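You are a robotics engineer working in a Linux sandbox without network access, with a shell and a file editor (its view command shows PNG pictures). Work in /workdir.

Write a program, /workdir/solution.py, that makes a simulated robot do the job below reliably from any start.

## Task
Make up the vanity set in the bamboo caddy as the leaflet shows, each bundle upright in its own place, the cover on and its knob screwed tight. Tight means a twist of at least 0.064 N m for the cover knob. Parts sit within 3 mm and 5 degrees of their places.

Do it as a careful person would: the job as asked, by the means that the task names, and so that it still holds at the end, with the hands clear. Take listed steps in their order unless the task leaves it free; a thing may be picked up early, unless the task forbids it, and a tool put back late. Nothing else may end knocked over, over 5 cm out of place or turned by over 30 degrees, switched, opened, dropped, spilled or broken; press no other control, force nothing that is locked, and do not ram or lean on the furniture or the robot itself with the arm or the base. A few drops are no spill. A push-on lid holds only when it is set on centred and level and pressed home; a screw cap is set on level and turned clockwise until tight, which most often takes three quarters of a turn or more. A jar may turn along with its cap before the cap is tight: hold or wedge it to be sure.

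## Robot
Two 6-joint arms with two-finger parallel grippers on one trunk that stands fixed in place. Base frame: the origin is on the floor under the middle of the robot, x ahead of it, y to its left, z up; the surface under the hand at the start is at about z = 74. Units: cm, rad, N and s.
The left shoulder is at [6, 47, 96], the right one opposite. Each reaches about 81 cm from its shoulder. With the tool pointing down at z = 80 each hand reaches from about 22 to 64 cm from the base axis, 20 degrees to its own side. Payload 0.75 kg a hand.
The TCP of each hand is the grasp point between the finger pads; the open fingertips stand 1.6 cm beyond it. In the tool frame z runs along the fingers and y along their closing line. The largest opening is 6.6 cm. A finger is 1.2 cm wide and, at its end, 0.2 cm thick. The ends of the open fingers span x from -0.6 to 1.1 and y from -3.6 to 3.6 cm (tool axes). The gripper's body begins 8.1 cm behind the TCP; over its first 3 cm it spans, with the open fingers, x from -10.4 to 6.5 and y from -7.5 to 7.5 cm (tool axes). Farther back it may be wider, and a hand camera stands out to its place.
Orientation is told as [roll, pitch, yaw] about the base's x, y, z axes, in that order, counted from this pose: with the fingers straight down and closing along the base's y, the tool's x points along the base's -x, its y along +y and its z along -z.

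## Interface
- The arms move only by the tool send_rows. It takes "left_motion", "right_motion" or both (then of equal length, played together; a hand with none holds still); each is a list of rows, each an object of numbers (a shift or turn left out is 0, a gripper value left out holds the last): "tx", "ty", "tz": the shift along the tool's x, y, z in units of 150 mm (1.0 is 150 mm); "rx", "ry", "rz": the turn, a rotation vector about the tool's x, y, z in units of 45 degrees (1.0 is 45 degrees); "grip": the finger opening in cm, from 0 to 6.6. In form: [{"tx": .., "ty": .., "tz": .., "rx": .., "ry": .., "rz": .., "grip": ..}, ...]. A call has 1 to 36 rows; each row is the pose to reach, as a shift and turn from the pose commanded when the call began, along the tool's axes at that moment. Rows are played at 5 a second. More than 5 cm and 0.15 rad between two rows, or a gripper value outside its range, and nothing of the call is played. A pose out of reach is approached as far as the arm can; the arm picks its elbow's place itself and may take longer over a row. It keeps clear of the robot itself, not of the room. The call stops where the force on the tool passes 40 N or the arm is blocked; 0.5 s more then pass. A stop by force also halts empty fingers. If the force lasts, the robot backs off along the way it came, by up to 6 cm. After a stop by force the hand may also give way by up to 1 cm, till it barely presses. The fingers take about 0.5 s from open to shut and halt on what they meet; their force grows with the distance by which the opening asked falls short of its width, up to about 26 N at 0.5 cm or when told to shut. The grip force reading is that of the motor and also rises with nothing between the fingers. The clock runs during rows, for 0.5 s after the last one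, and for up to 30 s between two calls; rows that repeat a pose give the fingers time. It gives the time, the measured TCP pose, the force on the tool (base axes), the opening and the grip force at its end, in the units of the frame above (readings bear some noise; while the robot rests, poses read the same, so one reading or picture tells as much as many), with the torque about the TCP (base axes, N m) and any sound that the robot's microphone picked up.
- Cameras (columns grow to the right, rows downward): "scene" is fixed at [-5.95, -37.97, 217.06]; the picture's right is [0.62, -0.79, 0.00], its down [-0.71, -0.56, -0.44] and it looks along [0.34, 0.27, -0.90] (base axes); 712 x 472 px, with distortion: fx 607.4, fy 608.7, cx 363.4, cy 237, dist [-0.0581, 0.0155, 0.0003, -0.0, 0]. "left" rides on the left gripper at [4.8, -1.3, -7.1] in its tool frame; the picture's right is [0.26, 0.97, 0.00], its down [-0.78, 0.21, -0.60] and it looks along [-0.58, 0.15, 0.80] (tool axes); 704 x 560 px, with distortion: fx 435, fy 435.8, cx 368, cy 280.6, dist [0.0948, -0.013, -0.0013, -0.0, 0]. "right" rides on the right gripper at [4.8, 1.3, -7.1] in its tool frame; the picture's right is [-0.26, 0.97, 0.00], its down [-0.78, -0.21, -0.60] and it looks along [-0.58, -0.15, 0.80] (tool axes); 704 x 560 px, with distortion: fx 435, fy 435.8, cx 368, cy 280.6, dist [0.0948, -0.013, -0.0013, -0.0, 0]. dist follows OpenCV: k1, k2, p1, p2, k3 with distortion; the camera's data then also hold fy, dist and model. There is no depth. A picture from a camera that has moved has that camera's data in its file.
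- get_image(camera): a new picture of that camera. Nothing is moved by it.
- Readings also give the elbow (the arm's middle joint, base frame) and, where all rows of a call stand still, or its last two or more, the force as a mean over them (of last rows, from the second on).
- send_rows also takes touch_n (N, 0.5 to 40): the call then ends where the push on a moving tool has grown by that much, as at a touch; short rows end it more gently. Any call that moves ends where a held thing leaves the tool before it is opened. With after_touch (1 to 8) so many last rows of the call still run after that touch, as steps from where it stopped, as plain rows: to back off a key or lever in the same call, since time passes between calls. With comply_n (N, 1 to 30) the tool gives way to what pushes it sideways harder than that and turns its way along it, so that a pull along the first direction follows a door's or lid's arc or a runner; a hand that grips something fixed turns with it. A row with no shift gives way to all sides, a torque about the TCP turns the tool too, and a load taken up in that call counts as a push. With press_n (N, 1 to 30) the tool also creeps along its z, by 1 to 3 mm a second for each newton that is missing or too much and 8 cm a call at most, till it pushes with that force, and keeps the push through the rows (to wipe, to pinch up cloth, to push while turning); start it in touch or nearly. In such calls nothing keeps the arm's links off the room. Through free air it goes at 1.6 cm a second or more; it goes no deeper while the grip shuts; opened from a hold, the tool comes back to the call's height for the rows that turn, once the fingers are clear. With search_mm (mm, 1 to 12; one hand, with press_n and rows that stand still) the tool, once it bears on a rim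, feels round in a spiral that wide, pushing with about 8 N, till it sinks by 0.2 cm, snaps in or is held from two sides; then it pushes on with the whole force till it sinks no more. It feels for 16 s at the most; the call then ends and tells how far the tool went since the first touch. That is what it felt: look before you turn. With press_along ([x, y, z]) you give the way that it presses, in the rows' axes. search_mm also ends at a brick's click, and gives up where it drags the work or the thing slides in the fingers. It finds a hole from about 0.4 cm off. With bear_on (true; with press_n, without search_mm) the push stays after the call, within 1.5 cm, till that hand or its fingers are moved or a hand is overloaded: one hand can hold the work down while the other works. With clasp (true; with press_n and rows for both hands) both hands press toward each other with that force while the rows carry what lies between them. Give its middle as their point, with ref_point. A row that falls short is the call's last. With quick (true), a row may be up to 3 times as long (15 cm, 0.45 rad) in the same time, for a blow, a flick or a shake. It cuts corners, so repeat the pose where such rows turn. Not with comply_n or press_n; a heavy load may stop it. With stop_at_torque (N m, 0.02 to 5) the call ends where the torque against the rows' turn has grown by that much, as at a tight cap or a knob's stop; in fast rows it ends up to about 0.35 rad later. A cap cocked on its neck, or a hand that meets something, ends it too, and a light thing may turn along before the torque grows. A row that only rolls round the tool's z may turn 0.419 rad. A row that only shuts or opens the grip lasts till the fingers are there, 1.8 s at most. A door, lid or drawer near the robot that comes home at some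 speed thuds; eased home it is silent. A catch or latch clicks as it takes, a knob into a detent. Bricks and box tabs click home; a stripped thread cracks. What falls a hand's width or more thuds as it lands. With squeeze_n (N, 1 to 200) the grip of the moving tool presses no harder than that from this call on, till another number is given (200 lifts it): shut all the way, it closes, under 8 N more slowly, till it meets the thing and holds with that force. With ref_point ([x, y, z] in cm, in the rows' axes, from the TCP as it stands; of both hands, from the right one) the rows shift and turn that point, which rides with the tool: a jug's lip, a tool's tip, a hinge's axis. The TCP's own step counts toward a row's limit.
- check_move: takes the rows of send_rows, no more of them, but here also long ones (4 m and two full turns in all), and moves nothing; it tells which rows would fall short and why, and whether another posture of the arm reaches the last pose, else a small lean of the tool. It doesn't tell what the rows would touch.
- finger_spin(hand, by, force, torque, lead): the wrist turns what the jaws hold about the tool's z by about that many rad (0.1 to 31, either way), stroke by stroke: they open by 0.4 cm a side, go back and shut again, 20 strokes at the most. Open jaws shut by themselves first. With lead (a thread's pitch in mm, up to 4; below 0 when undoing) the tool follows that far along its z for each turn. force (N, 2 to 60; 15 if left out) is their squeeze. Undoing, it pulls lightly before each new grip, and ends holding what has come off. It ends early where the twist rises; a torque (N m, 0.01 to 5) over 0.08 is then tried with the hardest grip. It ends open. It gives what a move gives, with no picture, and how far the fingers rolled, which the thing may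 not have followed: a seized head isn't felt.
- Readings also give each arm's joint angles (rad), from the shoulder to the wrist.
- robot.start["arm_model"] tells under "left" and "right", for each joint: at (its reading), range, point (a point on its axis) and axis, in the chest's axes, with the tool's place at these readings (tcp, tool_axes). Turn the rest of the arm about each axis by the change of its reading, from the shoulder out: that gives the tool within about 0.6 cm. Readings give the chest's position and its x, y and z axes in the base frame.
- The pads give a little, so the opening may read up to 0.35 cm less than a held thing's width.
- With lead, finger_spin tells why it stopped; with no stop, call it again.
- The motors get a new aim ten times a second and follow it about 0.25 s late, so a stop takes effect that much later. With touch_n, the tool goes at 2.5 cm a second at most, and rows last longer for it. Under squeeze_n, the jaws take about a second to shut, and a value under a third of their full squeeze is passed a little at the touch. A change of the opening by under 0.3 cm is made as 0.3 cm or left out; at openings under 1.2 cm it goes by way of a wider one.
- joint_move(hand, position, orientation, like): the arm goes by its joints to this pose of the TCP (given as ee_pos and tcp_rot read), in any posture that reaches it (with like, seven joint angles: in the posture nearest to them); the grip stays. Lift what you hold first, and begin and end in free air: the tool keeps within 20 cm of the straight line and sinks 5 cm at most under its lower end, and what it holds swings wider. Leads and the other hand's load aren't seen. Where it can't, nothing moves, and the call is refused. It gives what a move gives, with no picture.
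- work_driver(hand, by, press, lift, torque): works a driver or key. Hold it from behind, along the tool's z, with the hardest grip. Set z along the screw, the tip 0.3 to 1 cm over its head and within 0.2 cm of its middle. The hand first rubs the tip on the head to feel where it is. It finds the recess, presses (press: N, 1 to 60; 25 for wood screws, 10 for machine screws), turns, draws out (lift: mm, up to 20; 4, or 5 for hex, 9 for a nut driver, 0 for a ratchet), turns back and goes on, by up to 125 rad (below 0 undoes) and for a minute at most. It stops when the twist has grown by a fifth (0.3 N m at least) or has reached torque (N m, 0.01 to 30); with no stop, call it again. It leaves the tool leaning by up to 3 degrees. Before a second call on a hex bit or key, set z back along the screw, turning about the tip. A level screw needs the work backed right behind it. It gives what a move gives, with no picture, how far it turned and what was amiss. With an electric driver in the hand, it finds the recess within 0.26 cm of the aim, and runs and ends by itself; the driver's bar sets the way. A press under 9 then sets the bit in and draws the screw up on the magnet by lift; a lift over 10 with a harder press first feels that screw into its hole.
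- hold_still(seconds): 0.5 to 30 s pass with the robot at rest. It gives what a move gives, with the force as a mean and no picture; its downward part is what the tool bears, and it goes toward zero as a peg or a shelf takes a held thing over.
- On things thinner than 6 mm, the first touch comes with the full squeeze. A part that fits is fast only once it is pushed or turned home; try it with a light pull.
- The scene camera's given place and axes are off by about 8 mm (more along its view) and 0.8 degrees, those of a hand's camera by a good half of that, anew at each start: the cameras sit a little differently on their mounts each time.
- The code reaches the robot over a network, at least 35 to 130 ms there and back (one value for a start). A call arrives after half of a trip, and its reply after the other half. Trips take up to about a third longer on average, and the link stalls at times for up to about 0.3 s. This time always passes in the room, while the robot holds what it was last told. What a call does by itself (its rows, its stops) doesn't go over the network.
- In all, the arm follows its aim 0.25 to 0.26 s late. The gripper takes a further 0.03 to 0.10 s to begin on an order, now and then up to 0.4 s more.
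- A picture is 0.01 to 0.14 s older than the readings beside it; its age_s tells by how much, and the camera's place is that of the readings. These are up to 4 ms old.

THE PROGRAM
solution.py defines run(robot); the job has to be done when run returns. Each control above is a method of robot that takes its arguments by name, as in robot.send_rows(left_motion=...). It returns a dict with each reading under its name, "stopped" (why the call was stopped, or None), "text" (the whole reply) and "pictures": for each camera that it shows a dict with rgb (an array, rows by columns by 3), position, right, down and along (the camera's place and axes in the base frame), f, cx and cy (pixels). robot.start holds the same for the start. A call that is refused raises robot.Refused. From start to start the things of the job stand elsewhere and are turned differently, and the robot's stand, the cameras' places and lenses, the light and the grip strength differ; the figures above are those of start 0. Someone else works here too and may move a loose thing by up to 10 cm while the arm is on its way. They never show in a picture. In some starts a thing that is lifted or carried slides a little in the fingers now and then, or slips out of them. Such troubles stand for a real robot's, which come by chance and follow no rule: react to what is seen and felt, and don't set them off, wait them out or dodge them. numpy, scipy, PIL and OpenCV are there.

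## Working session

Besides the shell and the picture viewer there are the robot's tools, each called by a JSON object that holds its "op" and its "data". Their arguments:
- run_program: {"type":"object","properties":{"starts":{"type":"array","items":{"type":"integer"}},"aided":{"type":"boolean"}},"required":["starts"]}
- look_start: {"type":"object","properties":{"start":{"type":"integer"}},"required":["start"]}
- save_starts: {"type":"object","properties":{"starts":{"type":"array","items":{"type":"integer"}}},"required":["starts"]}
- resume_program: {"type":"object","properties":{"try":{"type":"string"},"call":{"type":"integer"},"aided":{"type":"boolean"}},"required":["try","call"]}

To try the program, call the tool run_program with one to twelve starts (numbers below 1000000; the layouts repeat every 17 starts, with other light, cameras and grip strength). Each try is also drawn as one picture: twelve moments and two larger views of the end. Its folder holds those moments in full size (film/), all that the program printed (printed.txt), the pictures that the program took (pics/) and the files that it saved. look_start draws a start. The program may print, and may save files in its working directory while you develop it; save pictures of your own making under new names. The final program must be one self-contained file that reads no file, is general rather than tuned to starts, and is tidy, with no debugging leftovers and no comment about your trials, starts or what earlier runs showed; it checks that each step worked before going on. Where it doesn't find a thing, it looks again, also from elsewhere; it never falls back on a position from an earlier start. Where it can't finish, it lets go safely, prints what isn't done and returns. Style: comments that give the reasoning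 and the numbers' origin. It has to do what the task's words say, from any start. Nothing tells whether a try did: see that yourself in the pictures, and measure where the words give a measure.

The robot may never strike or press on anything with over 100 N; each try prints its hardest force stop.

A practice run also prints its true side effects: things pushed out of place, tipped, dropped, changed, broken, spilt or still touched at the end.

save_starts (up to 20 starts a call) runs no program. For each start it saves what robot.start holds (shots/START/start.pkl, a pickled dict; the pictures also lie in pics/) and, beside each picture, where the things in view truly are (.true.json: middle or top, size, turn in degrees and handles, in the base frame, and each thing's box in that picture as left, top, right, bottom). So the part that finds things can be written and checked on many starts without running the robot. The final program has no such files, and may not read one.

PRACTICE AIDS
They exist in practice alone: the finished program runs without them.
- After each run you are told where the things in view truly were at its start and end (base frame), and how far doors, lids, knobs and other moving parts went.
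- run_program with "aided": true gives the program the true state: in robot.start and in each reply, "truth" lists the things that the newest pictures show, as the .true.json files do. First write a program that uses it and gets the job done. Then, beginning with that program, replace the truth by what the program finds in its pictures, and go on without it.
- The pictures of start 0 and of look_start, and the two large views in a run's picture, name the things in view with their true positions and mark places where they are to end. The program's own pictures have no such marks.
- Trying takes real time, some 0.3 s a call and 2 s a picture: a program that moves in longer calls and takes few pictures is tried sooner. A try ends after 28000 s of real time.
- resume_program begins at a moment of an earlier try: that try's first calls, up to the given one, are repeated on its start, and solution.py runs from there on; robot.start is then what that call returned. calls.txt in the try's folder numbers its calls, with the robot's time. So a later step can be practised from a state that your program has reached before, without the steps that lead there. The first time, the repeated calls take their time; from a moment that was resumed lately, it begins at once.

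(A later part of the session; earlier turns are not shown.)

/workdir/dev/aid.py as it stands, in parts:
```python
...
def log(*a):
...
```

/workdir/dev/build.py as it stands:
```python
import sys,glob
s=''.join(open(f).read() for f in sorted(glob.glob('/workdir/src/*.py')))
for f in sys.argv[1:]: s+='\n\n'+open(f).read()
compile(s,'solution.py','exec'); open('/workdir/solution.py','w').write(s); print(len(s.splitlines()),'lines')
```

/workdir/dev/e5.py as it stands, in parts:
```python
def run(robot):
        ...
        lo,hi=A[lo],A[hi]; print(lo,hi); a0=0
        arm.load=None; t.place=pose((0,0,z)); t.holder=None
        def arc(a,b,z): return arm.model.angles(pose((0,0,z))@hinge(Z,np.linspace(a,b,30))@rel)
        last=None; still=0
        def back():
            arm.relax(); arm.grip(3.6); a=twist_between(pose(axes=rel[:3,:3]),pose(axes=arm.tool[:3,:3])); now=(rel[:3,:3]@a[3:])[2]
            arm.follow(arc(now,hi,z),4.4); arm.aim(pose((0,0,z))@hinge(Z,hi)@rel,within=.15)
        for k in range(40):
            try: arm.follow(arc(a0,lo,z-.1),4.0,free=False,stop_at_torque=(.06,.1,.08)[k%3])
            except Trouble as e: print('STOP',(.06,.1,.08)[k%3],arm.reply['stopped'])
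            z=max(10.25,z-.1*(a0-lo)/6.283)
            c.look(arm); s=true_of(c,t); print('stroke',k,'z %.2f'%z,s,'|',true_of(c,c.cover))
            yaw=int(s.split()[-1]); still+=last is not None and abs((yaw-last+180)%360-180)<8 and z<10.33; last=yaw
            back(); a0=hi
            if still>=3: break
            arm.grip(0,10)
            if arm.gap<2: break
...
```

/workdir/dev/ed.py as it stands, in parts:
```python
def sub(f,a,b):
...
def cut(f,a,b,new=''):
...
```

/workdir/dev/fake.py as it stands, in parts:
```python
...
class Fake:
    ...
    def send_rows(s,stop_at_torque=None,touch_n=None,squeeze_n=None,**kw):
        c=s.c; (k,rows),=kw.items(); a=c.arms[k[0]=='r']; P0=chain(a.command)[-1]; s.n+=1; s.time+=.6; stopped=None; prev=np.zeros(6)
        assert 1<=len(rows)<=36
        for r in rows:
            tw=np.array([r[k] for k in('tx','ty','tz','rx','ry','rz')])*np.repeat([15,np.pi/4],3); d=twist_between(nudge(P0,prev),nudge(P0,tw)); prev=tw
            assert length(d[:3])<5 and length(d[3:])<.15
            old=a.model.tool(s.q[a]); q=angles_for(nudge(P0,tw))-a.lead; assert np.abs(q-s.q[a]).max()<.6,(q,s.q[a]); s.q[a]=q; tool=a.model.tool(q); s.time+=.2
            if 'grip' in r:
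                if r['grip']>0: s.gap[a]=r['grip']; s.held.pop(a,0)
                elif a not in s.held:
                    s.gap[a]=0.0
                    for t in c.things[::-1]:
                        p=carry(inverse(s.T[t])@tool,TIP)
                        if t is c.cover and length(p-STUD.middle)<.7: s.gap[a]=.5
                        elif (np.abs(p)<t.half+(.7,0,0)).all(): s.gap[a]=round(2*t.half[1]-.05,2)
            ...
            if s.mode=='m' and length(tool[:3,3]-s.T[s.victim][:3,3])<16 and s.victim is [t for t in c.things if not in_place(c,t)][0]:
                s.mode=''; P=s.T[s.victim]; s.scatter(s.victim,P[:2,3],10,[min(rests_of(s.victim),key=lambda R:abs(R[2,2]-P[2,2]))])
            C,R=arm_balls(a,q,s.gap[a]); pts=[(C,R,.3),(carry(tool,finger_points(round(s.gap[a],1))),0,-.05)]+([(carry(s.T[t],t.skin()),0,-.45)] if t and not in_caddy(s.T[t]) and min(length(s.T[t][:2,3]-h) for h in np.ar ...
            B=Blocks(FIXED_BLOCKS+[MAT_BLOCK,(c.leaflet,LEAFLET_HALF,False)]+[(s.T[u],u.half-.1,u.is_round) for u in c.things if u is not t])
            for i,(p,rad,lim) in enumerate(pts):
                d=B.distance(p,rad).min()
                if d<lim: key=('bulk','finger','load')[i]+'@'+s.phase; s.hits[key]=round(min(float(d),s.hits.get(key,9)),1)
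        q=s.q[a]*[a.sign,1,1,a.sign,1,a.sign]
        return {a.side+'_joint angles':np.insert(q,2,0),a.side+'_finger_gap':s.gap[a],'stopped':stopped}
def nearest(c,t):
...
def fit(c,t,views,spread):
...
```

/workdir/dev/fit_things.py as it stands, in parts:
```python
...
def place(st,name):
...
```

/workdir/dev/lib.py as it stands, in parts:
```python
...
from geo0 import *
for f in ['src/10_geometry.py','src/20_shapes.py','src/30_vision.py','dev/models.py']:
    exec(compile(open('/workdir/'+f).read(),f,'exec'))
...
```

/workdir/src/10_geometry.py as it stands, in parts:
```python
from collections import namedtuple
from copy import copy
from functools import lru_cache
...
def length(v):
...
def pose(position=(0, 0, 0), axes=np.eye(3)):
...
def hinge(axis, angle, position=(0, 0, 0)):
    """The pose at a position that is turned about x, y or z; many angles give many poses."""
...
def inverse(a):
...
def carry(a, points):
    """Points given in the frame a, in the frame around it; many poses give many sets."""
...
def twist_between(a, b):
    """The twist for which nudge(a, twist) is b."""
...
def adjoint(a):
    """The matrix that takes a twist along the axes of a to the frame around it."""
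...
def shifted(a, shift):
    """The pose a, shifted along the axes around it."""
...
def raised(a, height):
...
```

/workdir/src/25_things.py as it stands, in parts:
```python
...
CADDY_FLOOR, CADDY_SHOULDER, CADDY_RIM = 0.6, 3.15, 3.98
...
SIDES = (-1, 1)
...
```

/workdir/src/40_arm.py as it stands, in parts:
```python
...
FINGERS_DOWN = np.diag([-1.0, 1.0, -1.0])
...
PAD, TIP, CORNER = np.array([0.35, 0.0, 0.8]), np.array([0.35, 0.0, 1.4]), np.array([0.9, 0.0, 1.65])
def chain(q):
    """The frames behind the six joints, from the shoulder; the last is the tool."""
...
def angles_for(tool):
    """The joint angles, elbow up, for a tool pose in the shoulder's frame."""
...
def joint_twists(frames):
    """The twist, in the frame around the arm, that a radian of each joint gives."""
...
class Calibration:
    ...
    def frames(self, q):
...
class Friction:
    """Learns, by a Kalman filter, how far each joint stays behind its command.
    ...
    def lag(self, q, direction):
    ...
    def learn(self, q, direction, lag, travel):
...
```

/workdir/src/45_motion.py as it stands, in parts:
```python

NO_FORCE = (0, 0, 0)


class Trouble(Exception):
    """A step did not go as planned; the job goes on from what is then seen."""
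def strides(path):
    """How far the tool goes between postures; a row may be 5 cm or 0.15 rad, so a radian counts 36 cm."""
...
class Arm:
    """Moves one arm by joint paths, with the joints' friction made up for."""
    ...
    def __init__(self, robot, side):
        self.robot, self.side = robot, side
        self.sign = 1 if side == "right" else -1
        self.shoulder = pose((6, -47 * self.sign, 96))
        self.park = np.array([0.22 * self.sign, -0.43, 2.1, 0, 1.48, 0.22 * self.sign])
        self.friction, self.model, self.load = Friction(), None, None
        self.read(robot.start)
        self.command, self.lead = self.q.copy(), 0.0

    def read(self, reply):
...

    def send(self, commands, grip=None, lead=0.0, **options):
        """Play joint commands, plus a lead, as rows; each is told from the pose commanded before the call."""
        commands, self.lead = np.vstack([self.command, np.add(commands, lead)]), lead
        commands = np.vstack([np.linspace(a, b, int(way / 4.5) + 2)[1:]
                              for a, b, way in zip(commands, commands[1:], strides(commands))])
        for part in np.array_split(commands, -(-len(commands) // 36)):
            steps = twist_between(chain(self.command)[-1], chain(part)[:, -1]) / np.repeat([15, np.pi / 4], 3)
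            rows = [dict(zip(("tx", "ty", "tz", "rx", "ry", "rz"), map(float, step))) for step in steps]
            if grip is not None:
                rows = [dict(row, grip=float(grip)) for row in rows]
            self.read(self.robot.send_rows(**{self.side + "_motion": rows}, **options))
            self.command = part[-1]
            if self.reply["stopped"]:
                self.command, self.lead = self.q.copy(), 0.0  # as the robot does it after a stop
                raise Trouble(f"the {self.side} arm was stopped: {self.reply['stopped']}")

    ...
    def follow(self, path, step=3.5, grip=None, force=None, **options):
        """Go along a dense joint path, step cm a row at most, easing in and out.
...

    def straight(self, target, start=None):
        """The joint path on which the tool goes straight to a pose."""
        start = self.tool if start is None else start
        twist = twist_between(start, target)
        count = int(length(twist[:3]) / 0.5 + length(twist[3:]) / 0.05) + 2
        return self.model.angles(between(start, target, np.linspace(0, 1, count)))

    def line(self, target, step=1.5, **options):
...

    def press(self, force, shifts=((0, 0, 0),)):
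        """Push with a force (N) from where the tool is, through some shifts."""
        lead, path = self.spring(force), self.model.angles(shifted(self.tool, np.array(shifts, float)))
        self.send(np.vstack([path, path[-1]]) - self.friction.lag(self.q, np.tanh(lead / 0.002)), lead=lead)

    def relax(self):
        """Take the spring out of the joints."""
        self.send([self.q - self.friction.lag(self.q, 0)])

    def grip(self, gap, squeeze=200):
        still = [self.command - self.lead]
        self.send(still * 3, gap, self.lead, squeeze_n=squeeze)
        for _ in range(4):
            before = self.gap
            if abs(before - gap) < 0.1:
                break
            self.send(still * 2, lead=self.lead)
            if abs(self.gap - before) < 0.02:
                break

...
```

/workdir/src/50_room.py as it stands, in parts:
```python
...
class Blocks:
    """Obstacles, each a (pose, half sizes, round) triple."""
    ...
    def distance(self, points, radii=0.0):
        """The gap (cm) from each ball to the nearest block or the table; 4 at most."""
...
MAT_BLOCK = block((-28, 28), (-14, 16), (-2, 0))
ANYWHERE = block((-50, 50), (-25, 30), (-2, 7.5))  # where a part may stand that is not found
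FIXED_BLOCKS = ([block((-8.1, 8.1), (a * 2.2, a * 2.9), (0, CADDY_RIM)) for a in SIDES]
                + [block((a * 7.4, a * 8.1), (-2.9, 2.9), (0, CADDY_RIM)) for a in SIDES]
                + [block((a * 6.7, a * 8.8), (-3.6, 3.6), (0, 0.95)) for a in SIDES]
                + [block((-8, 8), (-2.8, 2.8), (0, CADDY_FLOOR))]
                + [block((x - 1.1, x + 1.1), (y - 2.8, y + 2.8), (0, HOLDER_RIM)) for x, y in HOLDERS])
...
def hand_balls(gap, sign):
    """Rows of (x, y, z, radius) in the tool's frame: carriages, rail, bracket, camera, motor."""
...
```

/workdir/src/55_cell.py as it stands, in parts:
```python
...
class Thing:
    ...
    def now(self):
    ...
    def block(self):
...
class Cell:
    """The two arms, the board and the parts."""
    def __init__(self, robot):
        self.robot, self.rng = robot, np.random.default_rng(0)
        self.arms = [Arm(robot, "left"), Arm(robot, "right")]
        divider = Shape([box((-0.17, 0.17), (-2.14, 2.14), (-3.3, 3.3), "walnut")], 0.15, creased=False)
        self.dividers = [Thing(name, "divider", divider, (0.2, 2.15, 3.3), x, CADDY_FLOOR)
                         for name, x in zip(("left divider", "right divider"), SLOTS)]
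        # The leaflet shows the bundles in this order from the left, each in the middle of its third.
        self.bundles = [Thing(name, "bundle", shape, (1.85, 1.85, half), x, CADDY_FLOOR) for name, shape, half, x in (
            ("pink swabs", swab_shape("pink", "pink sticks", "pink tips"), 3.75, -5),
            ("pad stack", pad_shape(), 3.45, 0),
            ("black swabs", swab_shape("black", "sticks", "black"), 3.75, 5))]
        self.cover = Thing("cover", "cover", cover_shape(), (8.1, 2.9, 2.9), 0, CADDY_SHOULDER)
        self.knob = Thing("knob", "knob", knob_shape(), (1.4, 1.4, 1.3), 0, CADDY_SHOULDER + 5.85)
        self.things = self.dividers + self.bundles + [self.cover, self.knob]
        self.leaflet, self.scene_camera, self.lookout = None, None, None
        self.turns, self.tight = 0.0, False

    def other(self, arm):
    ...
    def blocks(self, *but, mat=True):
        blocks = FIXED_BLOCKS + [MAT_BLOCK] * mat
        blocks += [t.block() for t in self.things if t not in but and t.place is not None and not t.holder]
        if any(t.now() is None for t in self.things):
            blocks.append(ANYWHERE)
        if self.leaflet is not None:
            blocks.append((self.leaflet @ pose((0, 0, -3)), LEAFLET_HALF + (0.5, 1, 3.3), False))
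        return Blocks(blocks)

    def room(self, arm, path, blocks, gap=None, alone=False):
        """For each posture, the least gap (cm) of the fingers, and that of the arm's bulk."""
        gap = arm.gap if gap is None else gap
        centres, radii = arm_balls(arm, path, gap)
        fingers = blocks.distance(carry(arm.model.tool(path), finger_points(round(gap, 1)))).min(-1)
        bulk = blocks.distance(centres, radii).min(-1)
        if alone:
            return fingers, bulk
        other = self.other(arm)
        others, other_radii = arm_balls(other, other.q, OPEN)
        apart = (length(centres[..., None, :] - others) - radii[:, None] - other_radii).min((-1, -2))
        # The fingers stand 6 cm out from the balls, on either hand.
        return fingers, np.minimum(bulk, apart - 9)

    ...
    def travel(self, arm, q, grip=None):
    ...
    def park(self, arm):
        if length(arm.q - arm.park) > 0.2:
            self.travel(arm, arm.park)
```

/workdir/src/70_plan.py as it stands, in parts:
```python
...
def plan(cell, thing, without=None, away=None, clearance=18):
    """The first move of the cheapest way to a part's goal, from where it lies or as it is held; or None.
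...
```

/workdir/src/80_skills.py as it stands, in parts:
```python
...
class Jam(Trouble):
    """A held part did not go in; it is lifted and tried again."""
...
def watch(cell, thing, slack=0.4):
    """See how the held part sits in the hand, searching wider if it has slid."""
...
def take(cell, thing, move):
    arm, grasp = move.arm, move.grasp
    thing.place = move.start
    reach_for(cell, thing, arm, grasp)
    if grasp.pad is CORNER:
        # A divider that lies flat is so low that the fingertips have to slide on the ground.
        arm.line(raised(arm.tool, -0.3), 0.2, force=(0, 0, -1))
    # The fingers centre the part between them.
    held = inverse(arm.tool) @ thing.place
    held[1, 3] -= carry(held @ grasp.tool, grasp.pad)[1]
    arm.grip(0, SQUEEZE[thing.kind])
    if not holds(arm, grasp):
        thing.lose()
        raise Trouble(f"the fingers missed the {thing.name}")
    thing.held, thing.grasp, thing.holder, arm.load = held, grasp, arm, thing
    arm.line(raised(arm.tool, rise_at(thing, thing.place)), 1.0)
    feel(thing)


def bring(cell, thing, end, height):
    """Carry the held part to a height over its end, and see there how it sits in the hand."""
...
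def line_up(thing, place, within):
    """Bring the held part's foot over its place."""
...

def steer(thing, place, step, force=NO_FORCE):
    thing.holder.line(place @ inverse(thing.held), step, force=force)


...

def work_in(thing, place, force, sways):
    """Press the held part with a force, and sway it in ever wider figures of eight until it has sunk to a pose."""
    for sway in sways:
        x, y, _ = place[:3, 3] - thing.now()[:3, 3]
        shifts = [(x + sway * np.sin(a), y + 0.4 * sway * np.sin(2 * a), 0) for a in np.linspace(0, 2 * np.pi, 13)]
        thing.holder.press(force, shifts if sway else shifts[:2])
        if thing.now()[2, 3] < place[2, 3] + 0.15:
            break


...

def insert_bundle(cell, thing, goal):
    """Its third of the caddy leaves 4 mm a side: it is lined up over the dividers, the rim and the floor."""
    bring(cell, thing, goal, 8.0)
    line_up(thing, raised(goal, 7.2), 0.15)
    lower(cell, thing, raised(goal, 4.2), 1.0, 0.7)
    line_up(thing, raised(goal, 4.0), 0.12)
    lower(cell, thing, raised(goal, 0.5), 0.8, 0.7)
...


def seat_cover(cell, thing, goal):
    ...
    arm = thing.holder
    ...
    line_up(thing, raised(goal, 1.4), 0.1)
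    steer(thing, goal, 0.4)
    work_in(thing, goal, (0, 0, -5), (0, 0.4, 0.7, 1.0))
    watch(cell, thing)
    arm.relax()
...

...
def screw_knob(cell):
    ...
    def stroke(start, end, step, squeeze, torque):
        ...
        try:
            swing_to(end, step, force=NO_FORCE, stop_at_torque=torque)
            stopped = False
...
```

```bash
cd /workdir && cat runs/025_start4/log.txt | cut -c1-1500
```

```text
{'stopped': None, 'text': 'every row is in reach', 'every row is in reach': '', 'truth': [{'name': 'divider', 'centre': [49.6, -22.0, 78.5], 'size': [0.4, 4.3, 6.6], 'yaw': -94.0, 'tilt': 0, 'foot_top_z': [75.2, 81.8]}, {'name': 'divider', 'centre': [49.1, -27.9, 78.5], 'size': [0.4, 4.3, 6.6], 'yaw': -94.0, 'tilt': 0, 'foot_top_z': [75.2, 81.8]}, {'name': 'pink swab bundle', 'centre': [43.6, 16.3, 78.6], 'size': [3.7, 3.7, 7.5], 'yaw': 67.0, 'tilt': 0, 'foot_top_z': [74.9, 82.4]}, {'name': 'blue banded pad stack', 'centre': [57.1, 8.2, 78.3], 'size': [3.7, 3.7, 6.9], 'yaw': 138.0, 'tilt': 0, 'foot_top_z': [74.9, 81.8]}, {'name': 'black swab bundle', 'centre': [32.2, -13.0, 78.6], 'size': [3.7, 3.7, 7.5], 'yaw': -31.0, 'tilt': 0, 'foot_top_z': [74.9, 82.4]}, {'name': 'clear cover', 'centre': [60.6, -7.3, 78.3], 'size': [16.2, 5.8, 6.8], 'yaw': -75.0, 'tilt': 0, 'foot_top_z': [74.9, 81.7]}, {'name': 'cover knob', 'centre': [34.3, -2.3, 76.2], 'size': [2.8, 2.8, 2.6], 'yaw': -131.0, 'tilt': 0, 'foot_top_z': [74.9, 77.5]}, {'name': 'bamboo caddy', 'centre': [45.7, -6.6, 76.9], 'size': [16.2, 5.8, 4.0], 'yaw': -94.0, 'tilt': 0, 'foot_top_z': [74.9, 78.9]}, {'name': 'vanity set kitting board', 'centre': [46.7, -6.7, 75.2], 'size': [56.0, 30.0, 2.4], 'yaw': -94.0, 'tilt': 0, 'foot_top_z': [74.0, 76.4]}]}
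{'stopped': None, 'text': "left hand would fall short: row 3, 4 (row 3: the arm would meet the robot's body; short by 5.2 cm and 0.0 rad; no clear posture reaches the last pose from here)", 'left hand would fall short': "row 3, 4 (row 3: the arm would meet the robot's body; short by 5.2 cm and 0.0 rad; no clear posture reaches the last pose from here)", 'truth': [{'name': 'divider', 'centre': [49.6, -22.0, 78.5], 'size': [0.4, 4.3, 6.6], 'yaw': -94.0, 'tilt': 0, 'foot_top_z': [75.2, 81.8]}, {'name': 'divider', 'centre': [49.1, -27.9, 78.5], 'size': [0.4, 4.3, 6.6], 'yaw': -94.0, 'tilt': 0, 'foot_top_z': [75.2, 81.8]}, {'name': 'pink swab bundle', 'centre': [43.6, 16.3, 78.6], 'size': [3.7, 3.7, 7.5], 'yaw': 67.0, 'tilt': 0, 'foot_top_z': [74.9, 82.4]}, {'name': 'blue banded pad stack', 'centre': [57.1, 8.2, 78.3], 'size': [3.7, 3.7, 6.9], 'yaw': 138.0, 'tilt': 0, 'foot_top_z': [74.9, 81.8]}, {'name': 'black swab bundle', 'centre': [32.2, -13.0, 78.6], 'size': [3.7, 3.7, 7.5], 'yaw': -31.0, 'tilt': 0, 'foot_top_z': [74.9, 82.4]}, {'name': 'clear cover', 'centre': [60.6, -7.3, 78.3], 'size': [16.2, 5.8, 6.8], 'yaw': -75.0, 'tilt': 0, 'foot_top_z': [74.9, 81.7]}, {'name': 'cover knob', 'centre': [34.3, -2.3, 76.2], 'size': [2.8, 2.8, 2.6], 'yaw': -131.0, 'tilt': 0, 'foot_top_z': [74.9, 77.5]}, {'name': 'bamboo caddy', 'centre': [45.7, -6.6, 76.9], 'size': [16.2, 5.8, 4.0], 'yaw': -94.0, 'tilt': 0, 'foot_top_z': [74.9, 78.9]}, {'name': 'vanity set kitting board', 'centre': [46.7,
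0 76 0 left hand would fall short: row 18, 19, 20, 21, 22, 23, 24, 25, 26, 27, 28, 29, 30, 31, 32, 33, 34, 35, 36 (ro
0 76 -1.57 left hand would fall short: row 14, 15, 16, 17, 18, 19, 20, 21, 22, 23, 24, 25, 26, 27, 28, 29, 30, 31, 32, 33
0 82 0 left hand would fall short: row 19, 20, 21, 22, 23, 24, 25, 26, 27, 28, 29, 30, 31, 32, 33, 34, 35, 36 (row 19
0 82 -1.57 left hand would fall short: row 16, 17, 18, 19, 20, 21, 22, 23, 24, 25, 26, 27, 28, 29, 30, 31, 32, 33, 34, 35
0 88 0 every row is in reach
0 88 -1.57 every row is in reach
0 94 0 every row is in reach
0 94 -1.57 every row is in reach
0 100 0 left hand would fall short: row 1 (row 1: the arm is stretched; short by 0.4 cm and 0.0 rad; another posture o
0 100 -1.57 every row is in reach
0 110 0 left hand would fall short: row 1, 2, 3, 4, 5, 6, 7, 8, 9, 10, 11, 12, 13, 14 (row 1: the arm is stretched; sh
0 110 -1.57 left hand would fall short: row 1, 2, 3, 4, 5, 6, 7, 8, 9, 10, 11, 12, 13 (row 1: the arm is stretched; short 
15 76 0 left hand would fall short: row 17, 18, 19, 20, 21, 22, 23, 24, 25, 26, 27, 28, 29, 30, 31, 32, 33, 34, 35, 36
15 76 -1.57 left hand would fall short: row 14, 15, 16, 17, 18, 19, 20, 21, 22, 23, 24, 25, 26, 27, 28, 29, 30, 31, 32, 33
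15 82 0 left hand would fall short: row 19, 20, 21, 22, 23, 24, 25, 26, 27, 28, 29, 30, 31, 32, 33, 34, 35, 36 (row 19
15 82 -1.57 left hand would fall short: row 16, 17, 18, 19, 20, 21, 22, 23, 24, 25, 26, 27, 28, 29, 30, 31, 32, 33, 34, 35
15 88 0 every row is in reach
15 88 -1.57 every row is in reach
15 94 0 every row is in reach
15 94 -1.57 every row is in reach
15 100 0 every row is in reach
15 100 -1.57 every row is in reach
15 110 0 every row is in reach
15 110 -1.57 every row is in reach
{'stopped': None, 'text': "time: 15.4\nleft_ee_pos: [14.17, 9.72, 88.05]\nleft_tcp_rot: [0.002, -0.016, -0.003]\nleft_force: [1.1, -4.0, -0.9]\nleft_mean force: [1.32, -3.68, -1.0]\nleft_wrist_torque: [0.01, 0.02, 0.02]\nleft_finger_gap: 6.6\nleft_gripper_force: 0.0\nleft_joint angles: [1.363, 0.23, 0.0, 1.897, -0.017, 1.014, 1.368]\nleft_elbow: [8.6, 34.61, 123.91]\nright_ee_pos: [28.04, -42.01, 103.01]\nright_tcp_rot: [0.009, -0.001, 0.002]\nright_force: [2.0, 0.3, 1.0]\nright_mean force: [2.34, 1.16, 1.1]\nright_wrist_torque: [-0.04, 0.02, -0.04]\nright_finger_gap: 6.6\nright_gripper_force: 0.1\nright_joint angles: [0.215, -0.438, 0.0, 2.1, 0.009, 1.478, 0.211]\nright_elbow: [-1.21, -48.6, 125.69]\nleft joints allow a turn about the tool's z of: [4.363, -1.571]\nchest position: [-0.0, 0.0, 96.0]\nchest axes: [[1.0, 0.0, 0.0], [0.0, 1.0, 0.0], [0.0, 0.0, 1.0]]", 'time': 15.4, 'left_ee_pos': [14.17, 9.72, 88.05], 'left_tcp_rot': [0.002, -0.016, -0.003], 'left_force': [1.1, -4.0, -0.9], 'left_mean force': [1.32, -3.68, -1.0], 'left_wrist_torque': [0.01, 0.02, 0.02], 'left_finger_gap': 6.6, 'left_gripper_force': 0.0, 'left_joint angles': [1.363, 0.23, 0.0, 1.897, -0.017, 1.014, 1.368], 'left_elbow': [8.6, 34.61, 123.91], "left joints allow a turn about the tool's z of": [4.363, -1.571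], 'chest position': [-0.0, 0.0, 96.0], 'chest axes': [[1.0, 0.0, 0.0], [0.0, 1.0, 0.0], [0.0, 0.0, 1.0]], 'truth': [{'name': 'divider', 'centre': [49.6, -22.0, 78.5], 'size': [0.4, 4.3, 6.6], 'ya
time: 16.2
left_ee_pos: [14.12, 9.91, 87.74]
left_tcp_rot: [0.01, -0.014, -0.003]
left_force: [-0.5, 1.5, 1.1]
left_wrist_torque: [-0.06, -0.02, -0.01]
left_finger_gap: 6.6
left_gripper_force: 0.0
left_joint angles: [1.363, 0.236, 0.0, 1.901, -0.017, 1.014, 1.368]
left_elbow: [8.61, 34.49, 123.79]
right_ee_pos: [28.04, -42.01, 103.01]
right_tcp_rot: [0.009, -0.001, 0.002]
right_force: [3.2, 1.8, 1
```

```bash
cd /workdir && cat > dev/e7.py <<'E'
def run(robot):
    brief=lambda r:[l for l in r['text'].splitlines() if not l.startswith(('time','left_','right_','chest'))]
    a=Arm(robot,'left'); log(brief(robot.start),a.q)
    def rows(a,tools):
        st=twist_between(chain(a.command)[-1],np.array(tools))/np.repeat([15,np.pi/4],3)
        return [dict(zip(("tx","ty","tz","rx","ry","rz"),map(float,s))) for s in st]
    a.follow(np.linspace(a.q,a.park,40)); log(brief(a.reply),a.q-a.command)
    P=a.shoulder@chain(a.park)[-1]
    try:
        r=robot.joint_move(hand='left',position=list(P[:3,3]),orientation=list(Rotation.from_matrix(P[:3,:3]@FINGERS_DOWN).as_euler('xyz')),like=list(np.insert(a.park*[-1,1,1,-1,1,-1],2,0)))
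        a.read(r); a.command=a.park; log(brief(r),(a.q-a.command)*1000)
    except robot.Refused as e: log('refused',e)
    for q5 in np.arange(-2.8,2.81,.4):
        Q=np.tile(a.park,(36,1)); Q[:,5]=np.r_[np.linspace(a.park[5],q5,10),[q5]*26]; Q[:,4]=np.r_[np.linspace(1.48,.9,5),[.9]*5,np.linspace(.95,2.2,26)]
        t=robot.check_move(left_motion=rows(a,chain(Q)[:,-1]))['text']
        log(round(q5,1),(Q[int(t.split('(row ')[1].split(':')[0])-1,4].round(2),t.split('(row ')[1][:50]) if 'short' in t else t)
    T=lambda x,y,z,yaw=0: hinge(Z,yaw,(x,y,z))@pose(axes=FINGERS_DOWN)
    a.follow(np.linspace(a.q,angles_for(inverse(a.shoulder)@T(14,15,95)),40))
    for z in (84,95,95):
        a.follow(np.linspace(a.q,angles_for(inverse(a.shoulder)@T(14,15,z)),40),1.5); log(brief(a.reply),a.reply['left_ee_pos'],(a.q-a.command)*1000)
E
python3 dev/build.py dev/aid.py dev/e7.py
```

```text
2243 lines
```

{"op": "resume_program", "data": {"try": "024_start4", "call": 9}}

```text
start 4: the program ran to its end; ended at 39 s after 21 calls; force stops 0; side effects: none; picture: runs/026_start4/film.png
truly, at the start (base frame, cm): divider middle [49.6, -22.0, 78.5], turned -94.0 degrees; divider middle [49.1, -27.9, 78.5], turned -94.0 degrees; pink swab bundle middle [43.6, 16.3, 78.6], turned 67.0 degrees; blue banded pad stack middle [57.1, 8.2, 78.3], turned 138.0 degrees; black swab bundle middle [32.2, -13.0, 78.6], turned -31.0 degrees; clear cover middle [60.6, -7.3, 78.3], turned -75.0 degrees; cover knob middle [34.3, -2.3, 76.2], turned -131.0 degrees; bamboo caddy middle [45.7, -6.6, 76.9], turned -94.0 degrees; vanity set kitting board middle [46.7, -6.7, 75.2], turned -94.0 degrees
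truly, at the end (base frame, cm): divider middle [49.6, -22.0, 78.5], turned -94.0 degrees; divider middle [49.1, -27.9, 78.5], turned -94.0 degrees; pink swab bundle middle [43.6, 16.3, 78.6], turned 67.0 degrees; blue banded pad stack middle [57.1, 8.2, 78.3], turned 138.0 degrees; black swab bundle middle [32.2, -13.0, 78.6], turned -31.0 degrees; clear cover middle [60.6, -7.3, 78.3], turned -75.0 degrees; cover knob middle [34.3, -2.3, 76.2], turned -131.0 degrees; bamboo caddy middle [45.7, -6.6, 76.9], turned -94.0 degrees; vanity set kitting board middle [46.7, -6.7, 75.2], turned -94.0 degrees
```

```bash
cd /workdir && cat runs/026*/log.txt | cut -c1-600; sed -n '/== advance knob/,$p' runs/024_start16/log.txt | cut -c1-180
```

```text
["left hand out of reach, approached as far as the arm can: row 14 (row 14: the arm would meet the robot's body; short by 0.7 cm and 0.052 rad)", "left joints allow a turn about the tool's z of: [2.443, -3.491]"] [-1.55  0.61  1.7   0.93  1.63  0.55]
["left joints allow a turn about the tool's z of: [3.142, -2.793]"] [-0.01  0.01  0.01 -0.01 -0.01  0.01]
[] [-5.  2. 10. -2.  2.  0.]
-2.8 every row is in reach
-2.4 every row is in reach
-2.0 every row is in reach
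-1.6 every row is in reach
-1.2 every row is in reach
-0.8 every row is in reach
-0.4 every row is in reach
-0.0 every row is in reach
0.4 every row is in reach
0.8 every row is in reach
1.2 every row is in reach
1.6 every row is in reach
2.0 every row is in reach
2.4 every row is in reach
2.8 every row is in reach
["left hand out of reach, approached as far as the arm can: row 9 (row 9: the arm would meet the robot's body; short by 0.6 cm and 0.0 rad)", "left joints allow a turn about the tool's z of: [4.363, -1.745]"] [14.11, 14.98, 85.29] [  2.28 -23.48 -28.25  -1.09  63.63  -1.21]
["left joints allow a turn about the tool's z of: [4.363, -1.745]"] [14.18, 14.85, 96.35] [  4.6   16.63 -28.74  -0.2   56.78  -2.1 ]
["left joints allow a turn about the tool's z of: [4.363, -1.745]"] [14.18, 14.92, 96.18] [  3.04  -8.45 -38.89   1.8   57.21   4.53]
== advance knob #270 t503
== plan knob #270 t503
  -> left 9.2 w2.75 45d 45u stop [-12.   -10.     1.37] tilt(-49.6,28.6) yaw -30.0
== take knob #270 t503
     #271 r n22 q2 2.11 lag[-12  -3   5  19 -10 -19] F[3. 1. 0.] M0.07 gap 6.61 [ 40.88 -15.95  26.92] 
     #272 l n22 q2 1.46 lag[  18 -100  101   29   67  240] F[-1.  3.  1.] M0.06 gap 4.56 [  8.77 -21.22   8.62] 
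v049 #273 knob MISS0 B0.8 T166/0.07 d0.00/0 [ 15.36 -18.88   0.4 ] tilt(-0.0,-0.0) yaw 45.3 | true [ 15.25 -18.94   0.4 ] tilt 180 yaw 149
!! the knob is not where it was
== recover  #273 t522
     #274 l n3 q2 1.46 lag[  26 -101   99   31   62  240] F[1. 3. 1.] M0.03 gap 6.04 [  8.82 -20.8    8.75] 
     #275 l n13 q2 1.62 lag[  1 -46   2   1  95 273] F[-1. -5. -1.] M-0.04 gap 6.04 [  4.01 -23.99  17.37] 
== advance knob #275 t527
== seek knob #275 t527
     #276 l n22 q2 1.59 lag[-195  132 -509  184  285  -29] F[ 3. -2.  2.] M-0.02 gap 6.04 [-41.16  -8.49  39.48] 
     #278 r n11 q2 2.24 lag[-13  -9  -2   5  -2  -8] F[ 2. -1.  1.] M0.02 gap 6.61 [ 26.62 -22.41  25.02] 
     #280 r n19 q2 1.77 lag[ -1 -11  12  -6  -6  13] F[-1. -3. -0.] M0.01 gap 6.61 [ 16.03 -22.97  23.11] 
     #282 r n18 q2 1.51 lag[-82 -98  48  62 -50  37] F[ 1. -5.  1.] M-0.02 gap 6.61 [  9.11 -30.78  14.15] 
     #284 r n24 q2 1.51 lag[ 991  -81  495 -962 -206 -447] F[ 1. -4.  1.] M-0.01 gap 6.61 [  9.12 -30.79  14.13] 
== locate knob #285 t544
  -> 0.29 [ 15.2  -18.87   0.27] tilt(1.7,-3.3) yaw -54.2
== advance knob #285 t544
== plan knob #285 t544
  -> left 9.8 w2.75 42d 45u stop [-12.   -10.     1.37] tilt(-49.6,28.6) yaw -30.0
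== take knob #285 t544
     #287 r n30 q2 1.73 lag[ 820  379 -376 -292  174  234] F[1. 4. 1.] M0.02 gap 6.61 [ 22.7  -16.11  29.18] 
!! no clear way for the left arm
== recover  #287 t565
== advance knob #287 t565
== plan knob #287 t565
  -> left 9.8 w2.75 42d 45u stop [-12.   -10.     1.37] tilt(-49.6,28.6) yaw -30.0
== take knob #287 t565
     #288 r n12 q2 1.72 lag[ 816  382 -380 -290  177  233] F[2. 3. 2.] M0.02 gap 6.61 [ 22.72 -16.03  29.19] 
!! no clear way for the left arm
!! ABORT
!! calls 288 robot 580s real 1058s cpu 98 {'send_rows': 846, 'get_image': 94}
```

```bash
cd /workdir && export OMP_NUM_THREADS=1 OPENBLAS_NUM_THREADS=1 && PYTHONPATH=dev python3 - <<'E'
from ed import *
cut('45_motion.py','    def send(','    def straight(','''    def send(self, commands, grip=None, **options):
        """Play joint commands as rows, each told from the pose commanded before the call."""
        commands = np.vstack([self.command, commands])
        commands = np.vstack([np.linspace(a, b, int(way / 4.5) + 2)[1:]
                              for a, b, way in zip(commands, commands[1:], strides(commands))])
        for part in np.array_split(commands, -(-len(commands) // 36)):
            steps = twist_between(chain(self.command)[-1], chain(part)[:, -1]) / np.repeat([15, np.pi / 4], 3)
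            rows = [dict(zip(("tx", "ty", "tz", "rx", "ry", "rz"), map(float, step))) for step in steps]
            if grip is not None:
                rows = [dict(row, grip=float(grip)) for row in rows]
            try:
                self.read(self.robot.send_rows(**{self.side + "_motion": rows}, **options))
            except self.robot.Refused as refusal:
                raise Trouble(f"a move was refused: {refusal}") from refusal
            self.command = part[-1]
            if self.reply["stopped"]:
                self.command = self.q.copy()  # as the robot does it after a stop
                raise Trouble(self.reply["stopped"])
            if "out of reach" in self.reply["text"]:
                # The command now stands where the row fell short, which is not told.
                self.command, self.adrift = self.q - self.friction.lag(self.q, 0), True
                raise Trouble(f"the {self.side} arm fell short")

    def anchor(self):
        """Give the command as a pose in the base frame, so that it is known exactly again."""
        tool = self.shoulder @ chain(self.command)[-1]
        orientation = Rotation.from_matrix(tool[:3, :3] @ FINGERS_DOWN).as_euler("xyz")
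        with suppress(self.robot.Refused):
            self.read(self.robot.joint_move(hand=self.side, position=tool[:3, 3].tolist(), orientation=orientation.tolist(),
                                            like=self.reply[self.side + "_joint angles"]))
            self.adrift, self.friction = False, Friction()

    def follow(self, path, step=3.5, grip=None, free=True, **options):
        """Go along a dense joint path, step cm a row at most, easing in and out. Free moves teach about friction."""
        path = np.vstack([self.q, path])
        way = np.r_[0, np.cumsum(strides(path) + 1e-9)]
        count = int(np.ceil(way[-1] / step)) + (3 if way[-1] > 0.7 else 1)
        speeds = np.minimum(1, np.minimum(np.arange(1, count + 1), np.arange(count, 0, -1)) ** 1.5 / 5)
        marks = way[-1] * np.cumsum(speeds) / speeds.sum()
        rows = np.array([np.interp(marks, way, joint) for joint in path.T]).T
        dragged, command, direction, commands = self.q, self.command, np.zeros(6), []
        for row in rows:
            # A joint keeps its command until it has to move by more than the readings' error.
            moving = np.abs(row - dragged) > np.where(direction * (row - dragged) > 0, 0, 0.001)
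            direction = np.where(moving, np.sign(row - dragged), direction)
            dragged = np.where(moving, row, dragged)
            command = np.where(moving, row - self.friction.lag(row, direction), command)
            commands.append(command)
        self.send(commands + [command] * (1 + (way[-1] > 3)), grip, **options)
        if free and direction.any():
            self.friction.learn(self.q, direction, self.q - command, length(self.q - path[0]))

''')
sub('10_geometry.py','from copy','from contextlib import suppress\nfrom copy')
sub('45_motion.py','NO_FORCE = (0, 0, 0)\n\n\n','')
sub('45_motion.py','self.command, self.lead = self.q.copy(), 0.0','self.command, self.adrift = self.q.copy(), False')
cut('45_motion.py','    def press(','    def relax','''    def press(self, force, shifts=((0, 0, 0),)):
        """Push down with a force (N) from where the tool is, by the joints' springs, through some shifts."""
        slopes = adjoint(pose(-carry(self.tool, PAD))) @ joint_twists(self.model.frames(self.q))
        spring = -force * slopes[Z] / 100 / self.STIFFNESS
        path = self.model.angles(shifted(self.tool, np.array(shifts, float)))
        self.send(np.vstack([path, path[-1]]) + spring - self.friction.lag(self.q, np.tanh(spring / 0.002)))

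''')
sub('45_motion.py','''        still = [self.command - self.lead]
        self.send(still * 3, gap, self.lead, squeeze_n=squeeze)
''','''        self.send([self.command] * 3, gap, squeeze_n=squeeze)
''')
sub('45_motion.py','self.send(still * 2, lead=self.lead)','self.send([self.command] * 2)')
sub('80_skills.py','''def steer(thing, place, step, force=NO_FORCE):
    thing.holder.line(place @ inverse(thing.held), step, force=force)''','''def steer(thing, place, step):
    thing.holder.line(place @ inverse(thing.held), step, free=False)''')
sub('80_skills.py','force=NO_FORCE, stop_at','free=False, stop_at')
sub('90_job.py','force=NO_FORCE,','free=False,')
sub('80_skills.py','0.2, force=(0, 0, -1))','0.2, free=False)\n        arm.press(2)')
cut('80_skills.py','def work_in(','def insert_bundle','''def feed(thing, place, slack=0.2, force=3, sways=((0, 0), (0.2, 0.2), (0.35, 0.35))):
    """Lower the held part a little into a close fit. Where it catches, press and sway it in figures of eight.

    A leaning hand that is only told to go deeper pushes along its own axis, which wedges the part.
    """
    steer(thing, place, 0.4)
    for sway in (*sways, None):
        x, y, z = place[:3, 3] - thing.now()[:3, 3]
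        if -z < slack:
            return
        if sway is None:
            raise Jam(f"the {thing.name} catches")
        angles = np.linspace(0, 2 * np.pi, 13 if any(sway) else 2)
        thing.holder.press(force, [(x + sway[0] * np.sin(a), y + sway[1] * np.sin(2 * a), 0) for a in angles])


def insert_divider(cell, thing, goal):
    """The slots leave 0.5 mm a side, so one corner goes into its slot first and guides the other."""
    over = CADDY_RIM - CADDY_FLOOR
    bring(cell, thing, goal, over + 1.5)
    corner = np.array([goal[0, 3], -2.15, CADDY_RIM])

    def leaning(angle, y, z):
        return hinge(X, angle, corner + (0, y, z)) @ pose(-corner) @ raised(goal, over)

    line_up(thing, leaning(0.2, 0.15, 0.6), 0.15)
    watch(cell, thing)
    line_up(thing, leaning(0.2, 0.15, 0.3), 0.08)
    feed(thing, leaning(0.2, 0.05, -0.3))
    # At this lean the high corner meets the rim when the low one is 0.85 cm deep.
    feed(thing, leaning(0.2, -0.1, -0.8))
    # It passes the far wall only while the divider bears on the near one.
    steer(thing, leaning(0.12, -0.3, -0.6), 0.8)
    feed(thing, leaning(0.08, -0.25, -0.95), 0.3)
    feed(thing, leaning(0.02, -0.1, -1.5), 0.4)
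    watch(cell, thing)
    feed(thing, raised(goal, 0.9), 0.4)
    feed(thing, raised(goal, -0.15), 0.25)
    watch(cell, thing)
    thing.holder.relax()
    if thing.now()[2, 3] > goal[2, 3] + 0.3:
        raise Jam(f"the {thing.name} sticks in its slots")


''')
sub('80_skills.py','''    steer(thing, goal, 0.4)
    work_in(thing, goal, (0, 0, -5), (0, 0.4, 0.7, 1.0))
''','''    # The caddy tips easily across its length, so the cover sways less that way.
    for height, slack in ((0.4, 0.25), (-0.1, 0.25)):
        feed(thing, raised(goal, height), slack, 5, ((0, 0), (0.4, 0.15), (0.7, 0.3), (1.0, 0.4)))
''')
sub('80_skills.py','''    for height, slack in ((0.4, 0.25), (-0.1, 0.25)):
        feed(thing, raised(goal, height), slack, 5,''','''    for height in (0.3, -0.1):
        feed(thing, raised(goal, height), 0.3, 5,''')
# trunk
sub('50_room.py','FIXED_BLOCKS = (','TRUNK_BLOCK = block((-40, 17.5), (-65, 65), (0, 83.8))  # in the base frame, as check_move outlines it\nFIXED_BLOCKS = (')
sub('55_cell.py','''        bulk = blocks.distance(centres, radii).min(-1)
''','''        # The robot guards its trunk by its own readings, so it has to be clear by those as well.
        hand = np.vstack([hand_balls(gap, arm.sign), [(0, side * (gap / 2 + 0.5), 0, 1.3) for side in SIDES]])
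        told = carry(arm.shoulder @ chain(path)[..., -1, :, :], hand[:, :3])
        bulk = np.minimum(blocks.distance(centres, radii).min(-1), Blocks([TRUNK_BLOCK]).distance(told, hand[:, 3]).min(-1))
''')
sub('55_cell.py','blocks = FIXED_BLOCKS + [MAT_BLOCK] * mat','blocks = FIXED_BLOCKS + [(self.base @ TRUNK_BLOCK[0], *TRUNK_BLOCK[1:])] + [MAT_BLOCK] * mat')
sub('55_cell.py','self.leaflet, self.scene_camera, self.lookout = None, None, None','self.base = self.scene_camera = self.leaflet = self.lookout = None')
sub('55_cell.py','''            self.travel(arm, arm.park)
''','''            self.travel(arm, arm.park)
        if arm.adrift:
            arm.anchor()
''')
E
cat > dev/e8.py <<'E'
RESUME='024_start1/at35'
def run0(robot):
    c=Cell(robot); t=c.dividers[0]; take(c,t,plan(c,t)); m=plan(c,t)
    for i in range(6):
        try: insert_divider(c,t,m.end); log('@@ IN')
        except Jam as e: log('@@',e)
        t.holder.line(raised(t.holder.tool,m.end[2,3]+4.8-t.now()[2,3]),0.6)
E
sed -i "s/-a.lead;/;/; s/'stopped':stopped}/'stopped':stopped,'text':''}/" dev/fake.py; python3 dev/fake.py 0 16 3 4; python3 dev/plan_test.py 16 3 4 8; python3 dev/build.py dev/aid.py dev/trace.py dev/e8.py
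```

```text
16 |          ~~~^^^
  File "src", line 2180, in run
  File "src", line 2135, in advance
  File "src", line 2111, in next_move
  File "src", line 1752, in plan
  File "src", line 1319, in blocks
ValueError: matmul: Input operand 0 does not have enough dimensions (has 0, gufunc core with signature (n?,k),(k,m?)->(n?,m?) requires 1)
  [0s 0s]
3 |          ~~~^^^
  File "src", line 2180, in run
  File "src", line 2135, in advance
  File "src", line 2111, in next_move
  File "src", line 1752, in plan
  File "src", line 1319, in blocks
ValueError: matmul: Input operand 0 does not have enough dimensions (has 0, gufunc core with signature (n?,k),(k,m?)->(n?,m?) requires 1)
  [0s 0s]
4 |          ~~~^^^
  File "src", line 2180, in run
  File "src", line 2135, in advance
  File "src", line 2111, in next_move
  File "src", line 1752, in plan
  File "src", line 1319, in blocks
ValueError: matmul: Input operand 0 does not have enough dimensions (has 0, gufunc core with signature (n?,k),(k,m?)->(n?,m?) requires 1)
  [0s 0s]
2302 linesTraceback (most recent call last):
  File "/workdir/dev/plan_test.py", line 13, in <module>
    u,m,_=next_move(c,t)
          ~~~~~~~~~^^^^^
  File "src", line 2111, in next_move
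  File "src", line 1752, in plan
  File "src", line 1319, in blocks
ValueError: matmul: Input operand 0 does not have enough dimensions (has 0, gufunc core with signature (n?,k),(k,m?)->(n?,m?) requires 1)
```

{"op": "resume_program", "data": {"try": "024_start1", "call": 35, "aided": true}}

```text
start 1: the program ran to its end; ended at 296 s after 160 calls; force stops 0; side effects: vanity divider0 is still touched; picture: runs/027_start1/film.png
truly, at the start (base frame, cm): divider middle [54.2, -13.2, 78.5], turned -96.0 degrees; divider middle [53.5, -19.1, 78.5], turned -96.0 degrees; pink swab bundle middle [44.3, 18.2, 78.6], turned 120.0 degrees; blue banded pad stack middle [74.1, 18.7, 75.8], turned 85.0 degrees; black swab bundle middle [37.9, 10.5, 78.6], turned -63.0 degrees; clear cover middle [65.0, -7.1, 78.3], turned 89.0 degrees; cover knob middle [39.9, -15.6, 76.2], turned 145.0 degrees; bamboo caddy middle [50.9, 2.3, 76.9], turned -96.0 degrees; vanity set kitting board middle [51.9, 2.2, 75.2], turned -96.0 degrees
truly, at the end (base frame, cm): divider middle [51.1, 4.8, 83.5], turned -96.0 degrees; divider middle [53.5, -19.1, 78.5], turned -96.0 degrees; pink swab bundle middle [44.3, 18.2, 78.6], turned 120.0 degrees; blue banded pad stack middle [74.1, 18.7, 75.8], turned 85.0 degrees; black swab bundle middle [37.9, 10.5, 78.6], turned -63.0 degrees; clear cover middle [65.0, -7.1, 78.3], turned 89.0 degrees; cover knob middle [39.9, -15.6, 76.2], turned 145.0 degrees; bamboo caddy middle [50.9, 2.3, 76.9], turned -96.0 degrees; vanity set kitting board middle [51.9, 2.2, 75.2], turned -96.0 degrees; vanity set leaflet middle [85.4, -8.9, 87.3], turned -100.0 degrees
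calls 195 robot 296s real 418s cpu 13 {'send_rows': 364, 'get_image': 42}
```

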